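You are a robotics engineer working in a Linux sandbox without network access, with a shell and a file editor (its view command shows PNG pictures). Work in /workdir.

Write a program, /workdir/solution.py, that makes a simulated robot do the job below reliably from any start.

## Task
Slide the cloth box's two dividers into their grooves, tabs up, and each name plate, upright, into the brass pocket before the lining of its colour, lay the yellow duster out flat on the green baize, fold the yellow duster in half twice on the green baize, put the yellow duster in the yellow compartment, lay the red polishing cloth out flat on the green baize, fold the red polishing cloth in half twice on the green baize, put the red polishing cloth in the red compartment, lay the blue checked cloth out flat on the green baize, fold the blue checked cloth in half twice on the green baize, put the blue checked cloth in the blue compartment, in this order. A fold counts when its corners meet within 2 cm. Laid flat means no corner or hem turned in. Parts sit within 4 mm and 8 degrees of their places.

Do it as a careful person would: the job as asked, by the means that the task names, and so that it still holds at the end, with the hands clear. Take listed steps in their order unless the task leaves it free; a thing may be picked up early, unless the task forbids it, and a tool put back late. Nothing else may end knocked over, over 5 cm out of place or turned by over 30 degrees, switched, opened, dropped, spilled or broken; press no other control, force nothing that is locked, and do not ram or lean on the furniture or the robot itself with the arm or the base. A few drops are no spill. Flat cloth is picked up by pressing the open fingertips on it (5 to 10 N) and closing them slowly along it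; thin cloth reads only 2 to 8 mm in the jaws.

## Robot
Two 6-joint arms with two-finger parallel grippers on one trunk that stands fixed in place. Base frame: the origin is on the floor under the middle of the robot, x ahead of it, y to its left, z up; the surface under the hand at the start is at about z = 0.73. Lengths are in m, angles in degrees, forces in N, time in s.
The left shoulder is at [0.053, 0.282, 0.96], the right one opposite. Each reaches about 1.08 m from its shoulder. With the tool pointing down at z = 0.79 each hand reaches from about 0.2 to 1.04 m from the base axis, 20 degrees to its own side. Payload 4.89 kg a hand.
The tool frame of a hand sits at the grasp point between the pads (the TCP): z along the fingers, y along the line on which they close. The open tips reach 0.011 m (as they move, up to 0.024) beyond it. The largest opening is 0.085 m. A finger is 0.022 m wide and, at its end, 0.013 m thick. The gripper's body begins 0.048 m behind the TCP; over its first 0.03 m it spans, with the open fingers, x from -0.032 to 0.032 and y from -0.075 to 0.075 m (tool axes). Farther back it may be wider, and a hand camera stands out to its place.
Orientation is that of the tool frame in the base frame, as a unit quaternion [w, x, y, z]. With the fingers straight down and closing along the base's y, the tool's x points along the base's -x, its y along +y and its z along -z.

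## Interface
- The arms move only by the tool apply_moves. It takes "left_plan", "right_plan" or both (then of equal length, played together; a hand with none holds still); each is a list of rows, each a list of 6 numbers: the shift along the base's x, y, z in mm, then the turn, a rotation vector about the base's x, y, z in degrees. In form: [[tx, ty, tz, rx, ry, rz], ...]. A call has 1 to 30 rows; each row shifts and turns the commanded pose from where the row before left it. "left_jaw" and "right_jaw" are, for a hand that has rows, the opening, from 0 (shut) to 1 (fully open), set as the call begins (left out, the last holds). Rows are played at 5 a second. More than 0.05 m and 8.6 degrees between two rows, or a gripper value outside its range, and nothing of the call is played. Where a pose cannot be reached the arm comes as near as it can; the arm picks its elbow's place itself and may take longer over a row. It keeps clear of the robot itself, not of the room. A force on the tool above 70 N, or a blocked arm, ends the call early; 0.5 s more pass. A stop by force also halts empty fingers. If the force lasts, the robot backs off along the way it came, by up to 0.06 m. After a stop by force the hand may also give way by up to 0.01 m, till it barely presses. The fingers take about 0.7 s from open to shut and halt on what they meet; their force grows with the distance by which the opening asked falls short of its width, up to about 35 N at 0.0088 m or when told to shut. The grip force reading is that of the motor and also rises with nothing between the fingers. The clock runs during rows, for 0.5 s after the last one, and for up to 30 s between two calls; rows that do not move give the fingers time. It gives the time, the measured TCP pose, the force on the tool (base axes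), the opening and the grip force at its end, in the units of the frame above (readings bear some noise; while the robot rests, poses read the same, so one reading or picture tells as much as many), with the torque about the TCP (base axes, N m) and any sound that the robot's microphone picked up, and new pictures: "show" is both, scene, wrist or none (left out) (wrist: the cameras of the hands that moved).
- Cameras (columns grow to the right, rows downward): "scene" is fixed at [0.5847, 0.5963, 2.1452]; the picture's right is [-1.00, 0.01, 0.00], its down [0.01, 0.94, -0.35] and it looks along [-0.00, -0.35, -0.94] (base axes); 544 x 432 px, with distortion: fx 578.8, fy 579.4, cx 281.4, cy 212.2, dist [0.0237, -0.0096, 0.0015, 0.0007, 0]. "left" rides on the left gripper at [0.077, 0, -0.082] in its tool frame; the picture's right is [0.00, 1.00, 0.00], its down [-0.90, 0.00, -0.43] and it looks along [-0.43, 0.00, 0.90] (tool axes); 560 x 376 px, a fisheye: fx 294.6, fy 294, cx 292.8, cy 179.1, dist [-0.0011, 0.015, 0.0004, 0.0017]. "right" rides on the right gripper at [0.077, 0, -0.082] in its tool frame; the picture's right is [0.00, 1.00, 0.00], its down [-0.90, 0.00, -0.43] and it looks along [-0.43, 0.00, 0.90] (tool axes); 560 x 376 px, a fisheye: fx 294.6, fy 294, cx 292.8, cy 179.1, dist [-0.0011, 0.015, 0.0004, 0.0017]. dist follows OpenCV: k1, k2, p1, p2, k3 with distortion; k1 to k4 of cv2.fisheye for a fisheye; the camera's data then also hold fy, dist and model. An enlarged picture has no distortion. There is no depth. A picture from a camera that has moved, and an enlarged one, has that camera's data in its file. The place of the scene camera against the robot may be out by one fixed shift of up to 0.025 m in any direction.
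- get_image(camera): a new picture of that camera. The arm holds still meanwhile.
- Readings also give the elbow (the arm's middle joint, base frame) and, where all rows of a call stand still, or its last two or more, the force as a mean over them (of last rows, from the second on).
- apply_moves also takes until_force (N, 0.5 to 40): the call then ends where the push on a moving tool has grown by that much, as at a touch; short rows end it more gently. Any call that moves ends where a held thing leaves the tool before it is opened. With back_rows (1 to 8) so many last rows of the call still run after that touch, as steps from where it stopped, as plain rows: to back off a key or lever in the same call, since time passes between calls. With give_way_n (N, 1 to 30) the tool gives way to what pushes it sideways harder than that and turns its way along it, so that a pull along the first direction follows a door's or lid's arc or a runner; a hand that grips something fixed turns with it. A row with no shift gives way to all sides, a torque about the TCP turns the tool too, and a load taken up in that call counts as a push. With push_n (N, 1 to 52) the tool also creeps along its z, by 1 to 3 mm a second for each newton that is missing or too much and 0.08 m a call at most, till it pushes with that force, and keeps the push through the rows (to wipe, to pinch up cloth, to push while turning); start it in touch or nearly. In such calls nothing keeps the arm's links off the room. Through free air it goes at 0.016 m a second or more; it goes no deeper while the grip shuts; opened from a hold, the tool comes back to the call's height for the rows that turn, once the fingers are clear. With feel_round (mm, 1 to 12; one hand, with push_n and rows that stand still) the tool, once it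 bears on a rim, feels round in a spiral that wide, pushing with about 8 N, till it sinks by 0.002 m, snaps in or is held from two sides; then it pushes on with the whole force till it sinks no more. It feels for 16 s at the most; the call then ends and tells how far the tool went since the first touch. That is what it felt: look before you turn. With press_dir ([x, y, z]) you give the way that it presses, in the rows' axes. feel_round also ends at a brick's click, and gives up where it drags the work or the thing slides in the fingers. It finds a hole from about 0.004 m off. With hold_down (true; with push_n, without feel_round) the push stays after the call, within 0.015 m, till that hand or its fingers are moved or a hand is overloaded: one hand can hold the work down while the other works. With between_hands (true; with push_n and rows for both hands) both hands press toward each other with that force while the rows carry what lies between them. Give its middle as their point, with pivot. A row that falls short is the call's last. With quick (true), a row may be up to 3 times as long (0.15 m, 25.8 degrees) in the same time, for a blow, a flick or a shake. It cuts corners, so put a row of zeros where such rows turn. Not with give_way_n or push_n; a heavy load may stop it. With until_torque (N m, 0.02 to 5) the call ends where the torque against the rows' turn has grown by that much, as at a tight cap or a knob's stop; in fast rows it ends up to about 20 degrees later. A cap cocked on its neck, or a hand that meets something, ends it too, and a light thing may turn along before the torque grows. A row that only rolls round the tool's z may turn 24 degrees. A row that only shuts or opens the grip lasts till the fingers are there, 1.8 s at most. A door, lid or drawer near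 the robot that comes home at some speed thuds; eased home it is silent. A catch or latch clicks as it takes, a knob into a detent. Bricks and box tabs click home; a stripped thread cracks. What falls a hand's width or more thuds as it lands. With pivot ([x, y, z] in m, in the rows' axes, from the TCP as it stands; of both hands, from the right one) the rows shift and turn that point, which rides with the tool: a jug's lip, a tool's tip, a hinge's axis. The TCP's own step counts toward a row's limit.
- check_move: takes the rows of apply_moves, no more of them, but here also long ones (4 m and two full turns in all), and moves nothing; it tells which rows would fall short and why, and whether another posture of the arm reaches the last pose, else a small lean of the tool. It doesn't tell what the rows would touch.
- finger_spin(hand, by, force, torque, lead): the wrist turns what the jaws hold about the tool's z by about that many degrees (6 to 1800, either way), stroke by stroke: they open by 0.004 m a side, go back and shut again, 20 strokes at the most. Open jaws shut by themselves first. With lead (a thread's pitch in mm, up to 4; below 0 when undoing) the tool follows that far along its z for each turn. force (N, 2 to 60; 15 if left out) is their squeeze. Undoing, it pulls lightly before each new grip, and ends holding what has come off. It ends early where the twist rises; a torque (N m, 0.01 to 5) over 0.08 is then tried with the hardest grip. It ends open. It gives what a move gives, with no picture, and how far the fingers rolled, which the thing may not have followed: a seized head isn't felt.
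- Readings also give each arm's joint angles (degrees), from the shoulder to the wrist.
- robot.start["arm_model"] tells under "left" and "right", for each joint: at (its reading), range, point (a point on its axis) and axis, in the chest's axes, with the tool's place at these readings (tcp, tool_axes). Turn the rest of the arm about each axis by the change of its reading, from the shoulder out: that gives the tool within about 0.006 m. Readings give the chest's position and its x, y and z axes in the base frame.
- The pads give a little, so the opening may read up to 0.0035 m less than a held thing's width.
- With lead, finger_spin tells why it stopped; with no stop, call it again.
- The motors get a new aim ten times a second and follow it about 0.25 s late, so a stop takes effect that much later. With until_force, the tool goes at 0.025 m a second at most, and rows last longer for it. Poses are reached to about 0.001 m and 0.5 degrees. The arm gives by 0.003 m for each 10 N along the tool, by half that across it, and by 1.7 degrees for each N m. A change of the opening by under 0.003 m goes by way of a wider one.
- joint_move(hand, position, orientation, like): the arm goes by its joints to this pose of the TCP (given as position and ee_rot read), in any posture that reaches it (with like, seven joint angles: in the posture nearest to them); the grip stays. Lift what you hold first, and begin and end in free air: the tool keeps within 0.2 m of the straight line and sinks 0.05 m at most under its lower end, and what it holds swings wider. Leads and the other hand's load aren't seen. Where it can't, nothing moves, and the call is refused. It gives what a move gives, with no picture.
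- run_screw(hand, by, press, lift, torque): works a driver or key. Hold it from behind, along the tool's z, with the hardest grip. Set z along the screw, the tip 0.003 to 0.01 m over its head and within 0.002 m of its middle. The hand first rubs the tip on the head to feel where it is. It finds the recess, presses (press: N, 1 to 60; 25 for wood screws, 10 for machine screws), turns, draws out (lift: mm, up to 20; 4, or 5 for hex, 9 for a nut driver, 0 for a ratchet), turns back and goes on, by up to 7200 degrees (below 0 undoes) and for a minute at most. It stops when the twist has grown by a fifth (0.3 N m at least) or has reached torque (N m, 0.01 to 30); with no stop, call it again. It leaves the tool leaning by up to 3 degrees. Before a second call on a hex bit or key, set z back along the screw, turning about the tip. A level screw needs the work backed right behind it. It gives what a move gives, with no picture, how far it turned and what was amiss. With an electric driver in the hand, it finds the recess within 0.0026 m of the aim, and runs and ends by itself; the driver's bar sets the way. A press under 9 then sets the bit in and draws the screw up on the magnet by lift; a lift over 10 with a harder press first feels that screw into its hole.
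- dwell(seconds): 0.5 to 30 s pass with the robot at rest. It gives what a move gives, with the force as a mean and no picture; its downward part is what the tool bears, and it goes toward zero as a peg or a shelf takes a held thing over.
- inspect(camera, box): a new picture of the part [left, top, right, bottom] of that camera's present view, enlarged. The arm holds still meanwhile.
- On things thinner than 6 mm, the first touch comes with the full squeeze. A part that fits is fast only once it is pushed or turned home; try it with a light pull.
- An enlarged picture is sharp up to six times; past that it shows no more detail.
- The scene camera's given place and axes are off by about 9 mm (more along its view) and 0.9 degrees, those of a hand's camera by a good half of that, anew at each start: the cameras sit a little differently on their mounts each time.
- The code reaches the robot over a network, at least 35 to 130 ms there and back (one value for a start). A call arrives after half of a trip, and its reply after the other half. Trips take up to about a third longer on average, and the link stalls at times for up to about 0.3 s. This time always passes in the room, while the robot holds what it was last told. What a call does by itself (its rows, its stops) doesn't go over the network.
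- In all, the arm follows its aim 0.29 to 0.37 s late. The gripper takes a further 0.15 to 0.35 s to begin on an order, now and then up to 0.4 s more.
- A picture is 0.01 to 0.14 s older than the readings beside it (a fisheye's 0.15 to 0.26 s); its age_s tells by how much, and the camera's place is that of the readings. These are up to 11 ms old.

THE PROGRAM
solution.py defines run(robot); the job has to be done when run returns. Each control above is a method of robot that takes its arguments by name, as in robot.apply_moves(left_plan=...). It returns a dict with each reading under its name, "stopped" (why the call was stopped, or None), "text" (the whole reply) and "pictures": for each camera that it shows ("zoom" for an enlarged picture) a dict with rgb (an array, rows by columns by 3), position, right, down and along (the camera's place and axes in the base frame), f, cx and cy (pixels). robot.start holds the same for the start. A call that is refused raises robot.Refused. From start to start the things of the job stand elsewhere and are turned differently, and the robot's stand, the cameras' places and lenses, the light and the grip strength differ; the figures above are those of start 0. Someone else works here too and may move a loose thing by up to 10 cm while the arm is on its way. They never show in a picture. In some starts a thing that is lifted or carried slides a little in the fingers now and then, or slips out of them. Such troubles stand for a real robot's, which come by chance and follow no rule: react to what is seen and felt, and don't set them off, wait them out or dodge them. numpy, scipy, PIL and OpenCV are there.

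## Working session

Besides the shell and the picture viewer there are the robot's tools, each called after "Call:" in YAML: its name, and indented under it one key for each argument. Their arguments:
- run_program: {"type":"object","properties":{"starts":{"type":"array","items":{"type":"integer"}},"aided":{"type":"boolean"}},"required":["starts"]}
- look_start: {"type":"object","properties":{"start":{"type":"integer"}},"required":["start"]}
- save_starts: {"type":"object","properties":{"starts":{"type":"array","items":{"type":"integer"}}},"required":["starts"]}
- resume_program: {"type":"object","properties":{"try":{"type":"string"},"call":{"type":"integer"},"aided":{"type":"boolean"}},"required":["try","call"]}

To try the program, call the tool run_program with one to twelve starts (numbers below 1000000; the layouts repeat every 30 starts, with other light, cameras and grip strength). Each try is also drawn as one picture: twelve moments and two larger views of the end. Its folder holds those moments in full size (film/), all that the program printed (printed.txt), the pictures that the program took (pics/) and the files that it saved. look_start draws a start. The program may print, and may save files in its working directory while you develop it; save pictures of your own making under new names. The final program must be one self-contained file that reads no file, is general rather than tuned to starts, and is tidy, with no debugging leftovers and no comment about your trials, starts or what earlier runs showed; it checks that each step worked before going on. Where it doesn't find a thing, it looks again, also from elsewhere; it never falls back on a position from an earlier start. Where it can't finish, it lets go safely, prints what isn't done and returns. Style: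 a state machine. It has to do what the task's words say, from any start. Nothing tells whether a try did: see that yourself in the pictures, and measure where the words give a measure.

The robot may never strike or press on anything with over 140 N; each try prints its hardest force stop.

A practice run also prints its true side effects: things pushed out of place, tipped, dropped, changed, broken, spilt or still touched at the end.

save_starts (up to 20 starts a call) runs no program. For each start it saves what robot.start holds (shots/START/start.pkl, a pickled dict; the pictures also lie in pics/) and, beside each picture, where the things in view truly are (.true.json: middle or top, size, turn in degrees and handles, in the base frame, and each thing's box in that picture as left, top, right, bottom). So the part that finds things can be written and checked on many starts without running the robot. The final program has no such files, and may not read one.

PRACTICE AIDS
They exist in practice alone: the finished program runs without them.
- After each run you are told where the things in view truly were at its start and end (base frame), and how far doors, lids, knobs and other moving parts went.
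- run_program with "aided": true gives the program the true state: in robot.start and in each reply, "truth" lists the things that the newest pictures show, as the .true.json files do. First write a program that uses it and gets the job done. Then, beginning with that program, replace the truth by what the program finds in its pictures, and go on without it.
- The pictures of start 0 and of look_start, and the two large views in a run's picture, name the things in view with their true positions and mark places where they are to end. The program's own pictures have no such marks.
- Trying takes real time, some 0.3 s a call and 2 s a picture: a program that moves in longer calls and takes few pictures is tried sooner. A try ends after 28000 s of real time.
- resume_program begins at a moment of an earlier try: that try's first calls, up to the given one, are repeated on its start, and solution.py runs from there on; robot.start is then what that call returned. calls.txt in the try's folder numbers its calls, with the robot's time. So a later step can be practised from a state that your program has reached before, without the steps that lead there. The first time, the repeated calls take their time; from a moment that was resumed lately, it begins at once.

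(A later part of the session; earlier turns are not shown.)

```bash
cd /workdir; cat src/d_*.py
```

```text
# ---------------------------------------------------------------- the box, the blocks and the parts

COLOURS = ("yellow", "red", "blue")
LININGS = {"red": -0.176, "yellow": 0.0, "blue": 0.176}
WORDS = {"yellow": "DUST", "red": "ROUGE", "blue": "HANDS"}
RIM = 0.05
FLOOR = 0.006
HALF_TURN = Pose.flat(0, 0, 0, 180)


def solid(x, y, half_x, half_y, height):
    return Pose([x, y, height / 2]), np.array([half_x, half_y, height / 2])


def ring(half_x, half_y, z, middle=(0.0, 0.0), spacing=0.02):
    """Points round a rectangle."""
    return np.vstack([np.linspace(a, b, int(np.linalg.norm(b - a) / spacing) + 1, endpoint=False)
                      for a, b in sides(rectangle(half_x, half_y, z, middle))])


def any_of(*colours):
    return lambda rgb: np.any([coloured(rgb, colour) for colour in colours], axis=0)


def none_of(*colours):
    return lambda rgb: ~any_of(*colours)(rgb)


def bounding(colour):
    """An edge test for the outline of something of one colour."""
    return lambda a, b: coloured(a, colour) & ~coloured(b, colour)


class Holder:
    """A loose thing that stands on the table and holds parts."""

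    name, marks, edges, solids = "", (), (), ()

    def __init__(self, body, table):
        self.body, self.table = body, table
        self.place = None
        self.parts = {}

    def put(self, place):
        self.place = place
        self.body.obstacles[self.name] = [(place * pose, half) for pose, half in self.solids]
        for part, seat in self.parts.items():
            self.body.obstacles[part.name] = [(place * seat * pose, half) for pose, half in part.solids]

    def give(self, part):
        self.parts.pop(part, None)
        self.body.obstacles.pop(part.name, None)

    def fit(self, views):
        """Refine its place from these views; tells whether they show it there."""
        fit = fit_edges(views, self.edges, lambda n: self.place.nudged([n[0], n[1], 0, 0, 0, n[2]]),
                        [6, 6, 3], (0.008, 0.003, 0.001))
        ways = np.array([unit(edge.b - edge.a) for edge in self.edges])
        good = (min(fit.found @ np.abs(ways[:, :2])) > 10 and fit.found.sum() > 0.3 * fit.expected.sum()
                and agreement(views, self.marks, fit.place) > 0.5)
        dbg("fit", self.name, good, fit.numbers, fit.found @ np.abs(ways[:, :2]), round(fit.found.sum() / max(fit.expected.sum(), 1), 2), round(agreement(views, self.marks, fit.place), 2), off_truth(self.name, fit.place))  #DBG
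        if good:
            self.put(fit.place)
        return good

    def spot(self, views):
        """Search the table for it in these views, trying the likeliest places in turn; tells whether it was found."""
        low, high = self.table.bounds
        own, tried = [self.name] + [part.name for part in self.parts], []

        def free(plan):
            return np.all([self.table.free(plan, 0.025, own)]
                          + [np.linalg.norm(plan.points - place.p, axis=-1) > 0.06 for place in tried], axis=0)

        while len(tried) < 3:
            place, share = search(views, self.marks, low + 0.03, high - 0.03, self.table.level, free)
            dbg("search", self.name, round(share, 2), place.p, place.yaw, off_truth(self.name, place))  #DBG
            if share < 0.5:
                break
            tried.append(place)
            self.put(place)
            if self.fit(views):
                return True
        if tried:
            self.put(tried[0])
        return False

    def locate(self, hand=None):
        """Look at it from near; if it is not there, search the table and look again."""
        for ahead in (0.0, 0.15, -0.06, None):
            if self.place:
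                views = self.table.close_views(self.place.p + 0.02 * UP, *self.viewing, hand)
                if self.fit(views):
                    return views
            if ahead is not None:
                self.spot(self.table.overview(ahead))
        raise Trouble(f"the {self.name} was not found")

    def confirm(self, hand):
        """Refine its place from where a hand stands, or else locate it anew; tells whether the hand stayed."""
        if self.fit([self.body.look(hand)]):
            return True
        self.locate(hand)
        return False


class Box(Holder):
    """The cloth box: x runs from its red to its blue end, and the pockets are on its -y side."""

    name = "cloth box"
    viewing = (0.29, 0.2)
    marks = [(any_of(colour), ring(0.064, 0.068, FLOOR, (x, 0), 0.03)) for colour, x in LININGS.items()] + [
        (any_of("pale", *COLOURS), np.vstack([ring(0.04, 0.04, FLOOR, (x, 0), 0.06) for x in LININGS.values()])),
        (any_of("mahogany"), ring(0.265, 0.0915, RIM, spacing=0.04))]
    edges = silhouette(0.269, 0.0955, 0, RIM, between("mahogany", "pale")) + [
        Edge(a, b, between("pale", colour)) for colour, x in LININGS.items()
        for a, b in sides(rectangle(0.0535, 0.0573, FLOOR, (x, 0)))]
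    solids = [solid(0, 0, 0.269, 0.0955, FLOOR)] + [
        *(solid(0, y, 0.269, 0.004, RIM) for y in (-0.0915, 0.0915)),
        *(solid(x, 0, 0.004, 0.0955, RIM) for x in (-0.265, 0.265)),
        *(solid(x, -0.1025, 0.0435, 0.007, 0.026) for x in LININGS.values())]
    grooves = [Pose.flat(x, 0, FLOOR, 90) for x in (-0.088, 0.088)]
    pockets = {colour: Pose([x, -0.1025, 0.007]) for colour, x in LININGS.items()}

    def compartment(self, colour):
        return self.place * Pose([LININGS[colour], 0, FLOOR])

    def lining(self, colour, plan):
        """The cells of a plan that lie on a compartment's floor but not on the label there."""
        floor, label = (plan.region(self.compartment(colour)(rectangle(*half))) for half in ((0.09, 0.09), (0.048, 0.052)))
        return floor & ~label


class Block(Holder):
    """An oak block with slots along its x, in which parts stand at first."""

    viewing = (0.28, 0.14)

    def __init__(self, body, table, name, half, slots):
        super().__init__(body, table)
        self.name, self.slots = name, slots
        self.marks = [(any_of("oak"), ring(*np.array(half) - 0.006, 0.02)),
                      (none_of("oak"), ring(*np.array(half) + 0.01, 0.015))]
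        self.edges = silhouette(*half, 0, 0.02, bounding("oak"))
        self.solids = [solid(0, 0, *half, 0.02)]

    def put(self, place):
        """It looks the same from both sides, and is taken to have turned by as little as may be."""
        super().put(place * HALF_TURN if self.place and abs(wrap(place.yaw - self.place.yaw)) > 90 else place)


class PlateBlock(Block):
    def __init__(self, body, table):
        super().__init__(body, table, "plate block", (0.045, 0.07), [Pose([0, y, 0.004]) for y in (-0.048, 0, 0.048)])
        self.marks += [(any_of("oak", *COLOURS), np.vstack([slot(ring(0.03, 0, 0.04)) for slot in self.slots]))]

    def stock(self, views, parts):
        """Work out in which slots these plates stand."""
        shares = {part: [part.shown(views, self.place * slot) for slot in self.slots] for part in parts}
        dbg("stock", {p.name: np.round(v, 2) for p, v in shares.items()})  #DBG
        for part in parts:
            self.give(part)
        self.parts = {part: self.slots[np.argmax(found)] for part, found in shares.items() if max(found) > 0.5}
        self.put(self.place)


class SlottedBlock(Block):
    def __init__(self, body, table):
        super().__init__(body, table, "slotted block", (0.1, 0.04), [Pose([0, y, 0.005]) for y in (-0.022, 0.022)])

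    def stock(self, views, parts):
        self.parts = dict(zip(parts, self.slots[-len(parts):]))
        self.put(self.place)


class Part:
    """A flat part; its origin is the middle of its foot, x runs along it and y through it."""

    def __init__(self, name, colour, length, thickness, heights, entry, drop, play, spans, word=None):
        """heights are those of its ends and of its middle.

        entry is the depth of its seat, drop how much of that it may slide down by itself, and
        play how much longer the seat is. spans are the places where fingers can take it by two
        opposite edges, as (x, z, the axis across, width), and word is what is written on it.
        """
        self.name, self.colour, self.entry, self.drop, self.play = name, colour, entry, drop, play
        self.length, self.thickness, self.spans, self.word = length, thickness, spans, word
        self.shoulder, self.height = heights
        self.middle = np.array([0, 0, self.height / 2])
        self.edges = silhouette(length / 2, thickness / 2 - 0.0006, 0, heights[0], between(colour, "green"))
        self.solids = [solid(0, 0, length / 2, thickness / 2, heights[0]), solid(0, 0, 0.035, thickness / 2, heights[1])]
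        self.corners = np.vstack([rectangle(length / 2, thickness / 2, z) for z in (0, self.height)])
        self.top = np.array([(x, 0, self.height - z) for x in np.linspace(-0.024, 0.024, 13) for z in (0.003, 0.006, 0.009)])
        inner, outer = (ring(length / 2 + more, heights[0] / 2 + more, 0, (0, heights[0] / 2), 0.008)[:, [0, 2, 1]]
                        for more in (-0.004, 0.004))
        self.marks = [(any_of(colour), inner), (none_of(colour), outer[outer[:, 2] < heights[0]])]
        self.face = np.vstack([np.array(list(product(np.linspace(-1, 1, 9) * (length / 2 - 0.002), [0],
                                                     np.linspace(0.002, heights[0] - 0.002, 6)))), self.top[::4]])

    def shown(self, views, place):
        """How well the views show its top at a place, where it may lean a little."""
        return max(agreement(views, [(any_of(self.colour), self.top)], place.nudged([0, 0, 0, lean, 0, 0]))
                   for lean in range(-6, 7, 2))


def divider(name):
    return Part(name, "oak", 0.174, 0.006, (0.044, 0.066), RIM - FLOOR, 0.0, 0.001,
                [(-0.064, 0.022, 2, 0.044), (0.064, 0.022, 2, 0.044), (0, 0.033, 2, 0.066)])


def plate(colour):
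    return Part(colour + " name plate", colour, 0.07, 0.004, (0.064, 0.064), 0.019, 0.01, 0.002,
                [(0, 0.036, 0, 0.07), (0, 0.05, 0, 0.07), (0, 0.032, 2, 0.064)], WORDS[colour])


# ---------------------------------------------------------------- fitting a part

CARRY = 0.1
SHOW = 0.05
# Heights over a grasp, each with how much wider than the part the fingers are on their way down to it.
NARROWING = ((0.015, 0.028), (0.0, 0.009))

Grasp = namedtuple("Grasp", "hand tool width seat")


class Fitter:
    """Takes one part from where it stands, and slides it into its seat in the box."""

    def __init__(self, body, table, box, part):
        self.body, self.table, self.box, self.part = body, table, box, part
        self.grasp = self.tool = None
        self.rng = np.random.default_rng(0)

    @property
    def hand(self):
        return self.grasp.hand

    def holds(self):
        """Ways to hold the part by its top, as (cost, the tool's pose in the part's frame, width), the best first."""
        part, found = self.part, []
        for yaw, lean, depth in product((0, 180, 90, -90), range(-48, 49, 6), (0.032, 0.028, 0.022)):
            width = part.length if yaw % 180 else part.thickness
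            r = pointing(yaw, lean, yaw)
            if width < WIDEST - 0.01:
                tips = at(r[:2, 2] * depth * 0.4, part.height - depth)
                found.append((abs(lean) + 40 * bool(yaw % 180) - 500 * depth, tips_at(tips, r, width), width))
        return sorted(found, key=lambda entry: entry[0])

    def has_room(self, pose, width, least=0.0025):
        return all(self.body.room(pose.shifted(lift * UP), min(width + more, WIDEST), [self.part.name]) > least
                   for lift, more in ((0, 0), *NARROWING))

    def fits_at(self, hand, place, tool, width):
        """Whether a hand can hold the part at a place and over it, and open there."""
        pose = place * tool
        return all(self.body.reaches(hand, pose.shifted(lift * UP)) for lift in (0, CARRY)) and self.has_room(pose, width)

    def ways_to_seat(self, hands, holds, place, seats):
        """The best of these holds that go on from a place into one of these seats, as (cost, grasp)."""
        options = []
        for hand, seat in product(hands, [seat * flip for seat in seats for flip in (Pose([0, 0, 0]), HALF_TURN)]):
            arm, goal = self.body.arms[hand], (self.box.place * seat).shifted(self.part.drop * UP)
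            for cost, tool, width in holds(hand):
                if any(cost > best for best, _ in options):
                    break
                if tool.r[2, 2] < -0.6 and self.fits_at(hand, goal, tool, width) and self.showing(hand, tool):
                    poses = [goal * tool, place * tool]
                    cost += abs(arm.yaw(poses[0]) - arm.yaw(poses[1])) / 20 + sum(
                        abs(arm.yaw(pose) - arm.heading(pose)) / 15 + 2 * hypot(*pose.p - arm.base) for pose in poses)
                    options.append((cost, Grasp(hand, tool, width, seat)))
        return options

    def choose(self, place, seats, hands=HANDS):
        """The least awkward grasp that serves both where the part stands and in one of these seats; or None."""
        options = self.ways_to_seat(
            hands, lambda hand: (hold for hold in self.holds() if self.fits_at(hand, place, *hold[1:])), place, seats)
        return cheapest(options)

    def showing(self, hand, tool):
        """Poses of both hands in which one holds the part low over the baize, and the other sees its face."""
        other, side = OTHER[hand], SIDE[OTHER[hand]]
        twist = swing_and_twist(tool.r)[1]
        facing = side * np.sign(tool.r[:2, 2] @ toward(twist) + 1e-3)
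        yaws = (0, 25, -25) if abs(tool.r[1, 1]) > 0.5 else (55 * facing, 40 * facing, -55 * facing)
        for yaw, aside in product(yaws, (0.05, -0.02, -0.09)):
            place = Pose.flat(*self.table.at(-0.02, aside * side, SHOW), yaw - twist)
            r = pointing(0, 25, -90 * side)
            eye = place([0, 0, 0.03]) + [-0.06, 0.23 * side, 0.18]
            poses = {hand: place * tool, other: Pose(eye - r @ CAMERA, r)}
            if all(self.body.reaches(*entry) for entry in poses.items()) and self.body.clearance(poses) > 0.015:
                return poses
        return None

    def is_held(self):
        return bool(self.grasp) and self.body.loaded(self.hand) and abs(self.body.opening(self.hand) - self.grasp.width) < 0.004

    def close_on(self, pose, stages):
        """Lower the open fingers to a pose round the part, and shut them."""
        body, hand = self.body, self.hand
        for lift, more in stages:
            body.follow({hand: [pose.shifted(lift * UP)]}, step=0.005, jaws={hand: self.grasp.width + more}, until_force=5)
            if body.pose(hand).p[2] > pose.p[2] + lift + 0.005:
                raise Trouble(f"the hand met something on its way down to the {self.part.name}")
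        body.stay([hand], 1, jaw=0)
        self.tool = self.grasp.tool
        if not self.is_held():
            raise Trouble(f"the {self.part.name} was not caught")

    def take(self, holder, seats):
        """Draw the part out of a holder, with a grasp that suits one of these seats."""
        body, slot = self.body, holder.parts[self.part]
        self.grasp = self.choose(holder.place * slot, seats)
        if not self.grasp:
            raise Trouble(f"no hand can take the {self.part.name} to its place")
        hand, tool, width, _ = self.grasp
        dbg("grasp", hand, width, swing_and_twist((holder.place * slot * tool).r), tool.p)  #DBG
        pose = holder.place * slot * tool
        self.table.bring(hand, pose.shifted(CARRY * UP), width + NARROWING[0][1], rest=2)
        stayed = holder.confirm(hand)
        dbg_shot("over")  #DBG
        if np.linalg.norm((holder.place * slot * tool).p - pose.p) > 0.012:
            raise Trouble(f"the {holder.name} has been moved")
        if not stayed:
            self.table.bring(hand, pose.shifted(CARRY * UP), width + NARROWING[0][1])
        body.travel({hand: [pose.shifted(0.045 * UP)]}, step=0.03, rest=1)
        self.close_on(pose, NARROWING)
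        holder.give(self.part)
        body.shift({hand: 0.024 * UP}, step=0.008)

    def slipped(self, view, held):
        """The tool's pose, shifted and turned between its pads, with which the view shows the part best."""
        shifts = np.array(list(product(np.arange(-0.01, 0.011, 0.002), [0], np.arange(-0.02, 0.033, 0.002))))
        options = []
        for angle in range(-30, 31, 2):
            place = held.nudged([0, 0, 0, 0, angle, 0]) * self.grasp.tool.inverse()
            score = sum(test(view.colours(place(points) + shifts[:, None] @ held.r.T)).mean(axis=1)
                        for test, points in self.part.marks) - np.abs(shifts).sum(axis=1) - abs(angle) / 1000
            options.append((score.max(), angle, shifts[np.argmax(score)]))
        _, angle, shift = max(options, key=lambda option: option[0])
        return held.nudged([*shift * 1000, 0, angle, 0])

    def gauge(self):
        """Show the part to the other hand's camera, to learn how it sits in the fingers."""
        body, hand, other = self.body, self.hand, OTHER[self.hand]
        poses, inside = self.showing(hand, self.grasp.tool), self.grasp.tool.inverse()
        self.table.make_way(hand, poses[hand])
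        body.travel({hand: [self.table.raised(hand, body.pose(hand), 0.18), poses[hand].shifted((CARRY - SHOW + 0.02) * UP), poses[hand]]}, step=0.04)
        self.table.send({other: poses[other]}, jaws={other: WIDEST}, rest=2)
        held = body.pose(hand)
        view = body.zoom(body.look(other), (held * inside)(self.part.corners), 0.035)
        rough = self.slipped(view, held)
        fit = fit_edges([view], self.part.edges, lambda n: rough.nudged([n[0], 0, n[1], 0, n[2], 0]) * inside,
                        [5, 5, 5], (0.005, 0.0015))
        dbg("gauge", (held.inverse() * rough).p, (held.inverse() * fit.place * self.grasp.tool).p, turn_between(held.r, (fit.place * self.grasp.tool).r), fit.found[fit.expected > 0], fit.expected[fit.expected > 0], off_truth(self.part.name, fit.place))  #DBG
        dbg_shot("gauge")  #DBG
        if fit.found.sum() < 0.3 * fit.expected.sum():
            raise Trouble(f"the {self.part.name} was not made out in the hand")
        self.tool = fit.place.inverse() * held

    def sits_well(self):
        """Whether the part can go into its seat as it sits in the fingers now."""
        pose = self.over_seat(self.part.drop) * self.tool
        return self.body.arms[self.hand].slack(pose) > -0.008 and self.has_room(pose, self.grasp.width, -0.001)

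    def lay_down(self):
        """Put the part down on the baize so that it comes to lie flat."""
        body, hand, inside = self.body, self.hand, self.tool.inverse()
        options = []
        for yaw, lean, azimuth in product((0, 90, -90), (0, 22, 45), (0, 90, -90, 180)):
            pose = Pose([0, 0, 0], pointing(yaw, lean, azimuth))
            lowest = min((pose * inside)(self.part.corners)[:, 2].min(), pose(hand_points(self.grasp.width))[:, 2].min())
            pose = pose.shifted(self.table.shared_spot() - at((pose * inside)(self.part.middle), lowest))
            if all(body.reaches(hand, pose.shifted(lift * UP)) for lift in (0, CARRY)):
                options.append((abs(yaw) / 900 + lean / 300 - abs((pose * inside).r[2, 1]), pose))
        pose = cheapest(options)
        if not pose:
            raise Trouble(f"the {self.part.name} cannot be laid on the baize")
        self.table.make_way(hand, pose)
        body.travel({hand: [self.table.raised(hand, body.pose(hand), 0.2), pose.shifted(CARRY * UP), pose.shifted(0.02 * UP)]})
        body.follow({hand: [pose.shifted(0.001 * UP)]}, step=0.005, until_force=3)
        body.stay([hand], 1, jaw=self.grasp.width + 0.012)
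        body.shift({hand: -0.06 * pose.r[:, 2]}, step=0.02)

    def over_seat(self, lift):
        return (self.box.place * self.grasp.seat).shifted(lift * UP).nudged(_S.get("six", np.zeros(6)))  #DBG
        return (self.box.place * self.grasp.seat).shifted(lift * UP)

    def lift(self):
        """How high the part's foot is over its seat."""
        return (self.body.pose(self.hand) * self.tool.inverse()).p[2] - self.over_seat(0).p[2]

    def approach(self):
        """Carry the part over its seat, and make sure that the box is still there."""
        body, hand = self.body, self.hand
        hover = self.over_seat(CARRY) * self.tool
        self.table.make_way(hand, hover)
        body.travel({hand: [Pose(at(body.pose(hand).p, hover.p[2]), body.pose(hand).r), hover]}, step=0.04, rest=2)
        if not self.box.confirm(hand):
            self.table.send({hand: self.over_seat(CARRY) * self.tool})
        dbg_shot("hover")  #DBG

    def lower_to(self, place, force=5.0):
        """Bring the part down to a place; tells whether it met nothing on the way."""
        return self.body.follow({self.hand: [place * self.tool]}, step=0.005, until_force=force)

    def hook_in(self):
        """Put the part's nearer end in first, feel for the seat's end with it, and level it there; tells whether that worked."""
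        body, hand, part = self.body, self.hand, self.part
        way = np.array([np.sign(self.over_seat(0).inverse()(body.arms[hand].base)[0]), 0, 0])
        end = way * part.length / 2 + 0.005 * UP

        def tilted(lift, gap=0.004, rise=0.013, aside=0.0):
            pitch = cross(UP, way) * degrees(rise / part.length)
            return self.over_seat(part.entry + lift) * Pose(way * (part.length / 2 - gap) + [0, aside, 0], turn(pitch)) * Pose(-end)

        body.travel({hand: [tilted(0.03) * self.tool]}, step=0.02)
        for aside in (0.0, 0.0017, -0.0017):
            if all(self.lower_to(tilted(lift, aside=aside), 3) for lift in (0.013, 0.008, 0)[bool(aside):]):
                break
            dbg("missed", aside, self.lift())  #DBG
        else:
            return False
        if body.shift({hand: 0.011 * self.over_seat(0).r @ way}, step=0.0006, until_force=2.5):
            return False
        body.stay([hand], 2)
        touch = self.over_seat(0).inverse()((body.pose(hand) * self.tool.inverse())(end))
        dbg("wall", (touch - end) @ way, touch[1:], body.force(hand))  #DBG
        self.tool = self.tool.shifted(way * ((touch - end) @ way - 0.35 * part.play) + [0, aside / 2, 0])
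        return body.follow({hand: [tilted(0, 0, 0) * self.tool]}, swing=2.0, until_force=6)

    def insert(self):
        """Lower the part into its seat; tells whether it went in."""
        body, hand, part = self.body, self.hand, self.part
        lowest = next((lift for lift in np.arange(-0.003, part.drop, 0.001)
                       if self.has_room(self.over_seat(lift) * self.tool, self.grasp.width)), part.drop)
        hooked = self.hook_in()
        if hooked:
            self.lower_to(self.over_seat(lowest), 8)
        dbg("inserted", part.name, hooked, lowest, self.lift(), (body.pose(hand) * self.tool.inverse()).p - self.over_seat(0).p)  #DBG
        return hooked and self.is_held() and self.lift() < 0.012

    def press_home(self):
        """Let go of the part, and press on its top; gives how much too high that is."""
        body, hand = self.body, self.hand
        top = tips_at(self.over_seat(0)([0, 0, self.part.height]), (self.over_seat(0) * self.tool).r, 0)
        top = top.shifted(at(top.r[:, 0], 0) * np.clip(top.r[2, 0] * 0.04, -0.008, 0.008))
        if self.is_held():
            body.stay([hand], 1, jaw=self.grasp.width + NARROWING[1][1])
            body.shift({hand: 0.05 * UP}, step=0.025)
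        else:
            self.table.bring(hand, top.shifted(0.06 * UP), 0.0)
        body.travel({hand: [top.shifted(0.03 * UP)]}, jaws={hand: 0}, rest=2)
        body.shift({hand: -0.036 * UP}, step=0.004, until_force=6)
        height = body.pose(hand).p[2] - top.p[2]
        dbg("pressed", self.part.name, height, body.force(hand))  #DBG
        body.shift({hand: 0.04 * UP})
        return height
```

```bash
cd /workdir; cat src/z_*.py; cat exp/dj.py exp/e22.py
```

```text
# ---------------------------------------------------------------- the job

CLOTHS = {"yellow": "yellow duster", "red": "red polishing cloth", "blue": "blue checked cloth"}
MOST_SETBACKS = 25
MOST_LAYS = 45
MOST_SEARCHES = 20


class State(Enum):
    SURVEY = auto()
    NEXT = auto()
    TAKE = auto()
    GAUGE = auto()
    INSERT = auto()
    PRESS = auto()
    SEARCH = auto()
    PICK_UP = auto()
    HAND_OVER = auto()
    LAY_DOWN = auto()
    FETCH = auto()
    SPREAD = auto()
    FOLD_ONCE = auto()
    FOLD_TWICE = auto()
    STOW = auto()
    RECOVER = auto()
    GIVE_UP = auto()
    LEAVE = auto()
    DONE = auto()


class Job:
    """The state machine: each state has a method of its name, which gives the next state."""

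    def __init__(self, robot):
        self.body = body = Body(robot)
        self.table = table = Table(body)
        self.box = Box(body, table)
        slotted_block, plate_block = SlottedBlock(body, table), PlateBlock(body, table)
        dividers = [divider("first divider"), divider("second divider")]
        plates = [plate(colour) for colour in COLOURS]
        self.holders = [self.box, slotted_block, plate_block]
        self.blocks = {**dict.fromkeys(dividers, slotted_block), **dict.fromkeys(plates, plate_block)}
        self.cloths = [Cloth(name, colour, body, table, self.box) for colour, name in CLOTHS.items()]
        self.to_do = dividers + plates + self.cloths
        self.fitter = self.folder = self.found = None
        self.setbacks = self.searches = 0
        self.astray = self.wedged = False

    @property
    def thing(self):
        return self.to_do[0]

    def run(self):
        state = State.SURVEY
        while state is not State.DONE:
            dbg("STATE", state.name, self.to_do and self.thing.name)  #DBG
            try:
                state = getattr(self, state.name.lower())()
            except (Trouble, self.body.robot.Refused) as trouble:
                state = self.after_trouble(state, trouble)

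    def after_trouble(self, state, trouble):
        print(f"{state.name}: {trouble}")
        dbg("TROUBLE", state.name, trouble)  #DBG
        self.setbacks += 1
        self.astray = isinstance(trouble, Astray) or state in (State.FETCH, State.STOW) or state is State.RECOVER and self.astray
        if state in (State.GIVE_UP, State.LEAVE):
            return State.LEAVE if state is State.GIVE_UP else State.DONE
        return State.RECOVER if self.setbacks <= MOST_SETBACKS else State.GIVE_UP

    def finished(self):
        self.to_do.pop(0)
        self.setbacks = self.searches = 0
        return State.NEXT

    def survey(self):
        self.table.survey()
        views = self.table.overview()
        for holder in self.holders:
            holder.spot(views)
        self.box.locate()
        for cloth in self.cloths:
            cloth.spot(views)
        return State.NEXT

    def next(self):
        self.fitter = self.folder = None
        if not self.to_do:
            return State.LEAVE
        if isinstance(self.thing, Cloth):
            return State.FETCH
        self.fitter = Retriever(self.body, self.table, self.box, self.thing)
        return State.TAKE

    def free_seats(self):
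        if self.thing.colour in self.box.pockets:
            return [self.box.pockets[self.thing.colour]]
        return [groove for groove in self.box.grooves
                if all(np.linalg.norm(groove.p - seat.p) > 0.01 for seat in self.box.parts.values())]

    def take(self):
        block = self.blocks[self.thing]
        block.stock(block.locate(), [part for part in self.to_do if self.blocks.get(part) is block])
        if self.thing not in block.parts:
            raise Astray(f"the {self.thing.name} is not in the {block.name}")
        self.fitter.take(block, self.free_seats())
        return State.GAUGE if self.fitter.grasp.width > self.thing.thickness else State.INSERT

    def gauge(self):
        self.fitter.gauge()
        return State.INSERT if self.fitter.sits_well() else State.LAY_DOWN

    def insert(self):
        self.fitter.approach()
        if not self.fitter.insert():
            raise Trouble(f"the {self.thing.name} did not go in")
        return State.PRESS

    def press(self):
        height = self.fitter.press_home()
        self.wedged = height > 0.002
        if abs(height) > 0.002 + 0.002 * (height < 0):
            raise Astray(f"the {self.thing.name} is not home in its seat")
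        self.box.parts[self.thing] = self.fitter.grasp.seat
        self.box.put(self.box.place)
        dbg("SEATED", self.thing.name, height)  #DBG
        return self.finished()

    def search(self):
        self.searches += 1
        if self.searches > MOST_SEARCHES:
            return State.GIVE_UP
        self.blocks[self.thing].give(self.thing)
        lower_hand = min((self.body.pose(hand).p for hand in HANDS), key=lambda point: point[2])
        finder = Finder(self.body, self.table, self.box, self.thing, self.searches)
        self.found = finder.find(at(lower_hand, self.table.level + 0.02), (0.0, 0.0, 0.0, 0.15)[self.searches % 4])
        if not self.found:
            return State.TAKE
        if not self.wedged and self.fitter.is_in_seat(self.found[0]):
            return State.PRESS
        return State.PICK_UP

    def pick_up(self):
        place, top_known = self.found
        seats, self.wedged = self.free_seats() if top_known else [], False
        if not self.fitter.pick_up(place, seats):
            self.fitter.nudge(place)
            return State.SEARCH
        return State.GAUGE if self.fitter.grasp.seat else State.HAND_OVER

    def hand_over(self):
        other = self.fitter.taking_over(self.fitter.grasp, self.free_seats())
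        if not other:
            return State.LAY_DOWN
        self.fitter.hand_over(other)
        return State.GAUGE

    def lay_down(self):
        self.fitter.lay_down()
        return State.SEARCH

    def fetch(self):
        cloth = self.thing
        cloth.trail(cloth.catch(cloth.find()))
        return State.SPREAD

    def spread(self):
        cloth = self.thing
        outline, _ = cloth.look()
        if cloth.is_open(outline):
            tips, missing = outline.squared()
            if missing.max() < 0.005:
                dbg_outline("flat", outline, tips, "flat")  #DBG
                dbg("FLAT", cloth.tried)  #DBG
                self.folder = Folder(cloth, outline)
                return State.FOLD_ONCE
            dbg_outline("ear", outline, tips, "ear")  #DBG
            dbg("ear", missing)  #DBG
            if cloth.tried[-2:] != ["corner"] * 2 and cloth.smooth(tips[np.argmax(missing)], missing.max()):
                return State.SPREAD
        if len(cloth.tried) > MOST_LAYS:
            return State.GIVE_UP
        cloth.spread(outline)
        return State.SPREAD

    def matched(self, measure, mend, neat=NEAT):
        """Measure a fold, and mend it while that does good; tells whether its corners meet."""
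        gap = measure()
        for good_enough in (neat, MET - 0.003, MET):
            if not good_enough < gap < 0.05:
                break
            mend()
            gap, before = measure(), gap
            if before < gap <= MET:
                break
        return gap <= MET

    def fold_once(self):
        self.folder.fold_once()
        return State.FOLD_TWICE if self.matched(self.folder.first_gap, self.folder.match_first) else State.SPREAD

    def fold_twice(self):
        self.folder.fold_twice()
        return State.STOW if self.matched(self.folder.second_gap, self.folder.match_second) else State.SPREAD

    def stow(self):
        self.folder.stow()
        if not self.matched(self.folder.stowed_gap, self.folder.match_second, 0.012):
            if _S.get("lenient"): dbg("BADSTOW"); return self.finished()  #DBG
            raise Trouble(f"the {self.thing.name} does not lie well in its compartment")
        return self.finished()

    def recover(self):
        body = self.body
        if not self.box.place:
            return State.SURVEY
        if isinstance(self.thing, Cloth):
            self.thing.put_down()
            return State.FETCH if self.astray else State.SPREAD
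        if self.fitter.is_held():
            body.shift({self.fitter.hand: 0.05 * UP}, step=0.01)
            return State.GAUGE if self.fitter.grasp.seat and self.setbacks % 4 else State.LAY_DOWN
        for hand in HANDS:
            if body.loaded(hand):
                body.stay([hand], 1, jaw=body.opening(hand) + 0.012)
            body.follow({hand: [self.table.raised(hand, body.pose(hand))]}, step=0.02)
        self.table.untangle()
        return State.TAKE if self.thing in self.blocks[self.thing].parts and self.setbacks % 2 else State.SEARCH

    def give_up(self):
        print("Not done:", ", ".join(thing.name for thing in self.to_do))
        if isinstance(self.thing, Cloth):
            self.thing.put_down()
        elif self.fitter and self.fitter.is_held():
            self.fitter.lay_down()
        return State.LEAVE

    def leave(self):
        for hand in filter(self.body.loaded, HANDS):
            self.table.set_down(hand)
        self.table.send({hand: self.table.waiting_pose(hand) for hand in HANDS}, {hand: WIDEST for hand in HANDS})
        return State.DONE


def run(robot):
    Job(robot).run()
import pickle, os, traceback
class DevJob(Job):
    cap=800; rigid=True; cloth=True; rotate=True; drops=0.0; skip=12; order=None
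    def survey(self):
        body,table=self.body,self.table; S=start_number(); f=f'/workdir/dev/cal/s{S}.pkl'; real=table.survey
        def cached():
            if os.path.exists(f):
                m,g,table.middle,table.level,table.near=pickle.load(open(f,'rb')); body.mounts.update(m); body.gains.update(g); body.wall=table.near+TABLE_DEPTH-0.01
            else:
                real(); dbg_save(f,(body.mounts,body.gains,table.middle,table.level,table.near))
        table.survey=cached; state=Job.survey(self); dbg('cloths',[c.middle for c in self.cloths])
        parts=self.to_do[:5] if self.rigid else []
        if self.order: parts=[parts[k] for k in self.order]
        k=(S+S//3)%3 if self.rotate else 0
        self.to_do=parts+(self.cloths[k:]+self.cloths[:k] if self.cloth else [])
        if self.drops: self.arm_drops(S)
        return state
    def arm_drops(self,S):
        body=self.body; real=body.play; rng=np.random.default_rng(S+SEED); st={'due':None,'n':{}}
        def play(rows,jaws=None,**o):
            f=self.fitter
            if not (f and f.is_held()):
                st['due']=None; return real(rows,jaws,**o)
            t=body.readings['t']; name=f.part.name
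            if st['due'] is None:
                p=self.drops if name not in st['n'] else 0.0
                st['n'][name]=1; st['due']=t+rng.uniform(1.5,12 if 'divider' in name else 26) if rng.random()<p else 1e9
            n=max(len(r) for r in rows.values()); k=int((st['due']-t)/0.2)
            if k>=n+3 or jaws or 'until_force' in o and k>0 and f.lift()<0.03: return real(rows,jaws,**o)
            if k>0: real({h:list(r)[:k] for h,r in rows.items()},jaws,**o)
            dbg('DROP',name,(body.pose(f.hand)*(f.tool or f.grasp.tool).inverse())(f.part.middle)-self.table.at(0,0))
            st['due']=None; real({f.hand:[np.zeros(6)]*2},{f.hand:min(f.grasp.width+0.014,0.085)}); real({f.hand:[np.zeros(6)]},{f.hand:0})
            return False
        body.play=play
    def run(self):
        state=State.SURVEY
        while state is not State.DONE and self.body.readings['t']<self.cap:
            dbg("STATE", state.name, self.to_do and self.thing.name)
            try: state=getattr(self,state.name.lower())()
            except (Trouble,self.body.robot.Refused) as e: state=self.after_trouble(state,e)
            except (ValueError,TypeError,LookupError,AttributeError,NameError,cv2.error) as e:
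                dbg('BUG',traceback.format_exc()); self.setbacks+=5; state=self.after_trouble(state,e)
            if self.to_do and isinstance(self.thing,Part) and (self.setbacks>self.skip or self.searches>self.skip):
                dbg('SKIP',self.thing.name)
                if self.fitter and self.fitter.is_held():
                    h=self.fitter.hand; self.table.bring(h,self.body.stance(h,self.table.at(0.3,-0.4 if h=='right' else 0.45,0.12))); self.body.stay([h],1,jaw=0.085)
                state=self.finished()
SEED=100
def run(robot):
    S=start_number(); j=DevJob(robot); _S['lenient']=True
    if S in (7,21,19,3):
        j.cloth=False; j.drops=1.0; j.cap=950; j.skip=7; j.order=[2,3,4,0,1] if S in (7,19) else None
    else:
        j.rigid=False; j.cap=650
    j.run()
```

```bash
cd /workdir; cat src/dd*.py
```

```text
# ---------------------------------------------------------------- a part that has got away

def lettering(word, size):
    """A word as a picture of this width and height."""
    ink = cv2.putText(np.zeros((120, 420), np.uint8), word, (20, 90), cv2.FONT_HERSHEY_SIMPLEX, 3, 255, 14)
    left, top, width, height = cv2.boundingRect(ink)
    return cv2.resize(ink[top:top + height, left:left + width], size, interpolation=cv2.INTER_AREA).astype(np.float32)


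def surface(part):
    """Points on a part, from its middle; their normals, as long as their shares of a face; and how they take to writing."""
    across_it, up = (np.linspace(-0.5, 0.5, 2 * count + 1)[1::2] for count in (10, 9))
    cells = np.array([(x * part.length, 0, z * part.height) for x, z in product(across_it, up)])
    cells = cells[(cells[:, 2] < part.shoulder - part.height / 2) | (np.abs(cells[:, 0]) < 0.035)]
    step, spots, normals = np.array([part.length / 10, part.thickness, part.height / 9]), [], []
    for cell, axis, side in product(cells, range(3), (1, -1)):
        way = side * np.eye(3)[axis]
        if np.linalg.norm(cells - cell - way * step, axis=1).min() > 1e-6:
            spots.append(cell + way * step / 2)
            normals.append(way * step[1] / step[axis] / len(cells))
    x, _, z = np.abs(spots).T
    script = np.select([(x > 0.026) | (part.word is None), z < 0.008, (z > 0.018) & (z < 0.025)], [0, 1.0, -2.0])
    return np.array(spots), np.array(normals), script


Clue = namedtuple("Clue", "view maps")


class Finder:
    """Finds a part however it has come to lie. A guess is the place of its middle and a rotation vector."""

    def __init__(self, body, table, box, part, attempt=0):
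        self.body, self.table, self.box, self.part = body, table, box, part
        self.rng = np.random.default_rng(attempt)
        self.surface = surface(part)
        self.clues = []

    def depth(self, eye, rays, names, more=0.0):
        """How far rays run before they meet one of the named obstacles, taken so much bigger."""
        depth = np.full(rays.shape[:-1], np.inf, np.float32)
        for place, half in (block for name in names for block in self.body.obstacles[name]):
            ways = np.moveaxis(rays @ np.float32(place.r), -1, 0) + 1e-9
            a, b = (np.float32(side * (half + more) - place.inverse()(eye))[:, None, None] / ways for side in (-1, 1))
            enter = np.minimum(a, b).max(axis=0)
            depth = np.where(enter < np.maximum(a, b).min(axis=0), np.minimum(depth, enter), depth)
        return depth

    def clue(self, view):
        """Maps of a view: how much each pixel speaks for the part, how busy it is, and how far it sees.

        The part's colour speaks for it, but only a little where something else is known to have that colour.
        """
        table, colour, eye = self.table, self.part.colour, view.pose.p
        rays = np.float32(view.rays(np.indices(view.size).T))
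        depth = np.minimum(self.depth(eye, rays, self.body.obstacles), (table.level - eye[2]) / np.minimum(rays[..., 2], -0.01))
        ground, size = eye + rays * depth[..., None], 2 * int(0.003 * view.focal[0] / depth[188, 280]) + 3
        own = morph(coloured(view.rgb, colour) & (~coloured(view.rgb, "yellow") | (colour != "oak")), cv2.MORPH_CLOSE, size)
        if colour == "oak":
            oaken = [name for name in self.body.obstacles if name.endswith(("block", "divider"))]
            known = np.isfinite(self.depth(eye, rays, oaken, 0.003)) | ~table.supports(ground, -0.005)
        else:
            x, y, z = np.abs(self.box.compartment(colour).inverse()(ground)).transpose(2, 0, 1)
            known = (np.maximum(x, y) < 0.092) & (z < 0.008) & ((x > 0.049) | (y > 0.053)) | ~table.supports(ground, -0.06)
            labels = cv2.connectedComponents(np.uint8(own & ~known))[1]
            known |= (np.bincount(labels.ravel(), (depth.ravel() / view.focal[0]) ** 2) > 0.009)[labels]
            known |= np.isin(labels, np.r_[labels[0], labels[-1], labels[:, 0], labels[:, -1]])
        weights = np.where(morph(own & ~known, cv2.MORPH_OPEN, 3), 1.0, np.where(own, 0.1, -1.0)) * view.sees(ground)
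        contrast = cv2.morphologyEx(np.log(view.rgb[..., 1] + 20), cv2.MORPH_GRADIENT, np.ones((size, size), np.uint8))
        busy = np.clip(contrast / 0.3 - 0.5, 0, 1) * morph(own, cv2.MORPH_ERODE, size)
        return Clue(view, np.float32(np.dstack([cv2.GaussianBlur(np.dstack([weights, busy]), (0, 0), 1), depth])))

    def tally(self, guesses):
        """For each guess, the evidence on the part's surface as the clues show it, and the size of that surface.

        Both are counted in faces of the part seen squarely. A hidden piece of the surface counts a little against a guess.
        """
        spots, normals, script = self.surface
        axes = Rotation.from_rotvec(guesses[:, 3:]).as_matrix().transpose(0, 2, 1)
        points, normals, total, size = guesses[:, None, :3] + spots @ axes, normals @ axes, 0, 0
        for view, maps in self.clues:
            sight = view.pose.p - points
            far = np.linalg.norm(sight, axis=-1)
            areas = np.maximum(np.sum(sight * normals, axis=-1), 0) * maps[188, 280, 2] ** 2 / far ** 3 / len(self.clues)
            weights, busy, depth = np.moveaxis(sample(maps, view.project(points)), -1, 0)
            total += np.sum(areas * np.where(far < depth + 0.003, weights + script * busy, -0.15 * (depth > 0)), axis=1)
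            size += np.sum(areas * (far < depth + 0.003), axis=1)
        return total + 50 * np.minimum(points[..., 2].min(axis=1) - self.table.level, 0), size

    def rate(self, guesses):
        return self.tally(guesses)[0]

    def anneal(self, guesses, spread, bias=lambda guesses: 0):
        """Vary the best guesses by less and less; gives the best one."""
        for scale in np.geomspace(spread, 0.0004, 14):
            best = guesses[np.argsort(-self.rate(guesses) - bias(guesses))[:30]]
            noise = self.rng.normal(size=(600, 6)) * scale * self.rng.uniform(0.3, 1, (600, 1)) * np.repeat([1, 25], 3)
            guesses = np.vstack([best, np.repeat(best, 20, axis=0) + noise])
        return guesses[np.argmax(self.rate(guesses) + bias(guesses))]

    def best_guess(self, bias):
        """The best of several searches, each from guesses of one tilt along the rays of the telling pixels; or None."""
        points = np.vstack([view.on_level(pixels, self.table.level + self.rng.triangular(0, 0.01, 0.08, (len(pixels), 1)))
                            for view, maps in self.clues for pixels in [np.argwhere(maps[..., :2].sum(axis=-1) > 0.8)[:, ::-1]]])
        points = points[bias(points) > -0.5]
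        if len(points) < 100:
            return None
        found = []
        for low, high in ((-5, 5), (5, 60), (60, 90)):
            angles = self.rng.uniform((0, 90 - high, 0), (360, 90 - low, 360), (3000, 3))
            guesses = np.hstack([self.rng.choice(points, 3000), Rotation.from_euler("yxz", angles, degrees=True).as_rotvec()])
            found.append(self.anneal(guesses, 0.01, bias))
        found = np.array(found)
        return found[np.argmax(self.rate(found) + bias(found))]

    def turned(self, guess, angle):
        """A guess turned in its own plane."""
        return np.r_[guess[:3], (Rotation.from_rotvec(guess[3:]) * Rotation.from_euler("y", angle, degrees=True)).as_rotvec()]

    def refined(self, guess, spread):
        return self.anneal(np.tile(guess, (30, 1)), spread)

    def place_of(self, guess):
        """The part's pose at a guess; one that is nearly level is taken as level."""
        r = Rotation.from_rotvec(guess[3:]).as_matrix()
        if abs(r[2, 1]) > cos(radians(7)):
            r = turn(np.degrees(cross(r[:, 1], UP)) * np.sign(r[2, 1])) @ r
        return Pose(guess[:3] - r @ self.part.middle, r)

    def legibility(self, view, guess):
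        """How well the part's word reads upright in a view."""
        place = self.place_of(guess)
        facing = np.sign(place.inverse()(view.pose.p)[1])
        z, x = np.mgrid[0.012:-0.012:48j, -0.032:0.032:128j]
        seen = view.colours(place(self.part.middle + facing * np.dstack([-x, 0 * x + self.part.thickness / 2, facing * z])))
        ink = np.linalg.norm(seen - np.median(seen, axis=(0, 1)), axis=-1)
        dbg_image("word", seen)  #DBG
        return max(cv2.matchTemplate(cv2.GaussianBlur(ink, (0, 0), 1.5), cv2.GaussianBlur(lettering(self.part.word, size), (0, 0), 1.5),
                                     cv2.TM_CCOEFF_NORMED).max() for size in product(range(96, 122, 3), range(18, 34, 3)))

    def look_from(self, point, azimuth, slant):
        """Add a near view of a point, looking toward azimuth and so far from straight down."""
        hand, yaw = self.table.nearest_hand(point), np.clip(wrap(azimuth), -90, 90)
        lean = slant - 12 * cos(radians(azimuth - yaw))
        self.table.bring(hand, self.body.viewpoint(hand, point, 0.27, yaw, 12, lean, azimuth), WIDEST, rest=2)
        self.clues.append(self.clue(self.body.look(hand)))

    def examine(self, point):
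        """Look at a place from all round; gives the part's pose and whether its top is known, or None if it is not there."""
        self.clues = []
        for azimuth in (80, 0, -80):
            self.look_from(point, azimuth, 35)
        guess = self.best_guess(lambda guesses: -1.0 * (np.linalg.norm(guesses[:, :2] - point[:2], axis=1) > 0.1))
        if guess is None:
            return None
        normal = self.place_of(guess).r[:, 1]
        normal = normal * np.sign(normal @ (-0.3, 0, 1))
        self.look_from(guess[:3], heading(-normal) if normal[2] < 0.9 else 0, np.clip(degrees(np.arccos(normal[2])), 12, 48))
        turns = (0, 90, 180, 270) if self.part.word else (0, 180)
        guess = max((self.refined(self.turned(guess, angle), 0.006) for angle in turns[:2]), key=lambda guess: self.rate(guess[None]))
        certain = not self.part.word
        if self.part.word:
            view = self.body.zoom(self.clues[-1].view, self.place_of(guess)(self.part.corners))
            scores = [self.legibility(view, self.turned(guess, angle)) for angle in turns]
            second, best = sorted(scores)[-2:]
            dbg("word", np.array(scores))  #DBG
            certain = best > 0.55 and best - second > 0.06
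            if certain:
                guess = self.refined(self.turned(guess, turns[np.argmax(scores)]), 0.002)
        dbg_found(self, guess)  #DBG
        (total,), (size,) = self.tally(guess[None])
        return (self.place_of(guess), certain) if size > 0.08 and (total > 0.5 * size or certain and self.part.word) else None

    def find(self, lost, ahead):
        """Search the table for the part, first near where it was lost, and examine the likeliest places in turn."""
        views = self.table.overview(ahead)
        self.box.fit(views)
        overview, tried = [self.clue(view) for view in views], []

        def bias(guesses):
            away = [np.linalg.norm(guesses[:, :2] - point[:2], axis=1) for point in [lost, *tried]]
            return -0.3 * np.minimum(away[0], 0.4) - sum(far < 0.05 for far in away[1:])

        for _ in range(3):
            self.clues = overview
            guess = self.best_guess(bias)
            dbg("rough", guess, guess is not None and self.rate(guess[None]))  #DBG
            tried.append(lost if guess is None else guess[:3])
            found = self.examine(tried[-1])
            if found or guess is None:
                return found
        return None


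class Retriever(Fitter):
    """A fitter that can also pick the part up from where it has fallen."""

    def is_in_seat(self, place):
        """Whether the part, found at a place, has slid into the seat that it was meant for."""
        if not (self.grasp and self.grasp.seat):
            return False
        off = self.over_seat(0).inverse() * place
        return abs(off.r[1, 1]) > 0.98 and np.all(np.abs(off(self.part.middle) - self.part.middle) < (0.006, 0.005, 0.012))

    def any_holds(self):
        """Ways to hold the part from any side, as (the tool's pose in the part's frame, width)."""
        part, axes = self.part, np.eye(3)
        yield from ((tool, width) for _, tool, width in self.holds() if width > part.thickness)
        for (x, z, axis, width), side, sense, lean in product(part.spans, (1, -1), (1, -1), (0, 22, -22, 45, -45)):
            down = turn(axes[axis] * lean) @ axes[1] * -side
            tips = np.array([x, side * (0.011 * abs(sin(radians(lean))) - part.thickness / 2), z])
            yield Pose(tips - tip_reach(width) * down, np.column_stack([cross(sense * axes[axis], down), sense * axes[axis], down])), width
        for angle, sense, depth in product(range(0, 360, 30), (1, -1), (0.022, 0.013)):
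            down = turn(axes[1] * angle) @ UP
            rim = min(part.length / 2 / max(abs(down[0]), 1e-9), part.height / 2 / max(abs(down[2]), 1e-9))
            tips = part.middle - down * (rim - depth)
            if np.linalg.norm(part.face - tips, axis=1).min() < 0.012:
                yield Pose(tips - tip_reach(0) * down, np.column_stack([cross(sense * axes[1], down), sense * axes[1], down])), part.thickness

    def approach_to(self, pose):
        return [pose.shifted(CARRY * UP - 0.03 * pose.r[:, 2]), pose.shifted(-0.03 * pose.r[:, 2]), pose]

    def leeway(self, pose, width):
        """The least gap round a hand that comes in to a pose and shuts there; its fingertips may touch down."""
        stages = [(pose.shifted(0.004 * UP), width), *((mark.shifted(0.001 * UP), width + 0.012) for mark in self.approach_to(pose)[1:])]
        return min(min(self.body.room(mark, opening), mark(hand_points(opening))[:, 2].min() - self.table.level + 0.001)
                   for mark, opening in stages)

    def takeable(self, hand, place, least=0.001):
        """The holds by which a hand can take the part at a place, as (cost, tool, width), the best first."""
        found = []
        for tool, width in self.any_holds():
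            pose, arm = place * tool, self.body.arms[hand]
            if pose.r[2, 2] < -0.55 and all(self.body.reaches(hand, mark) for mark in self.approach_to(pose)):
                leeway = self.leeway(pose, width)
                if leeway > least:
                    found.append((30 * pose.r[2, 2] + abs(arm.yaw(pose) - arm.heading(pose)) / 15 + 10 * hypot(*pose.p - arm.base)
                                  + 400 * hypot(*tool([0, 0, tip_reach(width)]) - self.part.middle)
                                  - 2000 * min(leeway, 0.004) + self.rng.uniform(0, 5), tool, width))
        return sorted(found, key=lambda entry: entry[0])

    def handing_place(self, hand, tool):
        """Where the part passes from this hand to the other, both of them leaning outward."""
        up, through = unit([0, -SIDE[hand], 1]), unit([0, -SIDE[hand], -1]) * np.sign(tool.r[1, 2])
        return Pose(self.table.shared_spot(0.07), np.column_stack([cross(through, up), through, up]))

    def taking_over(self, grasp, seats):
        """The other hand's grasp by which a part that is held by one end can go on to its seat; or None."""
        hand, tool = grasp.hand, grasp.tool
        place = self.handing_place(hand, tool)
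        if abs(tool.r[1, 2]) < 0.99 or abs(tool.p[0]) < 0.05 or not self.body.reaches(hand, place * tool):
            return None
        other = self.choose(place, seats, [OTHER[hand]])
        return other if other and self.body.clearance({hand: place * tool, other.hand: place * other.tool}) > -0.002 else None

    def pick_up(self, place, seats):
        """Take the part where it lies, if it can be by a grasp that leads on to one of these seats; tells whether it was taken."""
        body, part = self.body, self.part
        holds = {hand: self.takeable(hand, place) for hand in HANDS}
        others = [(cost, Grasp(hand, tool, width, None)) for hand in HANDS for cost, tool, width in holds[hand]]
        self.grasp = (cheapest(self.ways_to_seat(HANDS, holds.get, place, seats))
                      or cheapest([option for option in others if self.taking_over(option[1], seats)]) or cheapest(others))
        if not self.grasp:
            return False
        hand, self.tool, width, _ = self.grasp
        dbg("pick", hand, width, bool(self.grasp.seat), self.tool.p, self.tool.r[:, 2], swing_and_twist((place * self.tool).r), len(others))  #DBG
        above, near, pose = self.approach_to(place * self.tool)
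        advance = (tip_reach(width) - tip_reach(width + 0.012)) * pose.r[:, 2]
        self.table.bring(hand, above, width + 0.012, rest=1)
        body.travel({hand: [near]}, step=0.03, rest=1)
        if not body.follow({hand: [pose, pose.shifted(advance - 0.006 * UP)]}, step=0.004, until_force=3):
            body.shift({hand: at((pose.p - body.pose(hand).p).clip(-0.003, 0.003), -advance[2])})
        dbg("down", body.pose(hand).p - pose.p, body.force(hand))  #DBG
        if np.linalg.norm(body.pose(hand).p - pose.p) > 0.012:
            raise Trouble(f"the hand met something on its way down to the {part.name}")
        body.stay([hand], 1, jaw=0)
        body.shift({hand: 0.04 * UP}, step=0.008, until_force=12)
        if not self.is_held():
            raise Trouble(f"the {part.name} was not picked up")
        return True

    def outlets(self, place):
        """Shifts along the table that nothing blocks, those first that leave most room to take the part once it lies flat."""
        body, part, middle = self.body, self.part, place(self.part.middle)
        normal = place.r[:, 1] * np.sign(place.r[2, 1])
        flat = turn(unit(cross(normal, UP)) * degrees(np.arccos(min(normal[2], 1)))) @ place.r
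        flat = Pose(at(middle, self.table.level + 0.03), flat) * Pose(-part.middle)
        holds = [(flat * tool, width) for tool, width in self.any_holds() if (flat * tool).r[2, 2] < -0.99]
        face, options = place(part.face), []
        for angle, far in product(range(0, 360, 20), (0.02, 0.04, 0.06)):
            shift = at(toward(angle) * far, 0)
            if self.table.supports(middle + shift, 0.05) and all(
                    body.gap(face + shift * share) > min(body.gap(face), 0) - 0.003 for share in (0.2, 0.4, 0.6, 0.8, 1)):
                room = sum(np.clip(body.room(pose.shifted(shift), width + 0.012), -0.01, 0.012) for pose, width in holds)
                options.append((room / len(holds) + 0.1 * shift @ normal + self.rng.uniform(0, 0.002), shift))
        return [shift for _, shift in sorted(options, key=lambda option: -option[0])]

    def nudge(self, place):
        """Draw the part with a fingertip down from what it leans on, or out to where there is more room."""
        body, part = self.body, self.part
        spots = [part.middle + (x * part.length, 0, z * part.height) for x, z in product((0, 0.3, -0.3), (-0.05, 0.15, -0.3))]
        for shift in self.outlets(place)[:12]:
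            options = []
            for hand, yaw, spot in product(HANDS, (0, 45, -45, 90, -90), spots):
                with suppress(Trouble):
                    pose = body.stance(hand, place(spot) + (tip_reach(0) + 0.003) * UP, yaw)
                    if min(body.room(pose.shifted(by), 0) for by in (0.003 * UP, shift + 0.003 * UP, 0.03 * UP)) > 0.002:
                        cost = abs(yaw) / 90 + 20 * pose.r[2, 2] + 30 * hypot(*spot - part.middle) + hypot(*pose.p - body.arms[hand].base)
                        options.append((cost, (hand, pose)))
            if options:
                hand, pose = cheapest(options)
                dbg("nudge", hand, shift)  #DBG
                self.table.bring(hand, pose.shifted(CARRY * UP), 0.0, rest=1)
                body.travel({hand: [pose.shifted(0.04 * UP)]}, step=0.03)
                body.shift({hand: -0.05 * UP}, step=0.005, until_force=3)
                return body.drag({hand: shift})
        raise Trouble(f"there is no room to get at the {part.name}")

    def hand_over(self, other):
        """Pass the part to the other hand, which takes this grasp of it."""
        body, giver, taker = self.body, self.hand, other.hand
        pose = self.handing_place(giver, self.tool) * self.tool
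        self.table.make_way(giver, pose)
        body.travel({giver: [self.table.raised(giver, body.pose(giver), 0.18), pose.shifted(0.07 * UP), pose]}, step=0.04, rest=1)
        goal = body.pose(giver) * self.tool.inverse() * other.tool
        self.table.send({taker: goal.shifted(-0.07 * goal.r[:, 2])}, {taker: other.width + 0.024}, rest=1)
        body.travel({taker: [goal]}, step=0.005, until_force=4)
        body.stay([taker], 1, jaw=0)
        if not body.loaded(taker):
            raise Trouble(f"the other hand missed the {self.part.name}")
        body.stay([giver], 1, jaw=self.grasp.width + 0.014)
        self.grasp, self.tool = other, other.tool
        body.shift({giver: -0.07 * pose.r[:, 2]}, step=0.02)
```

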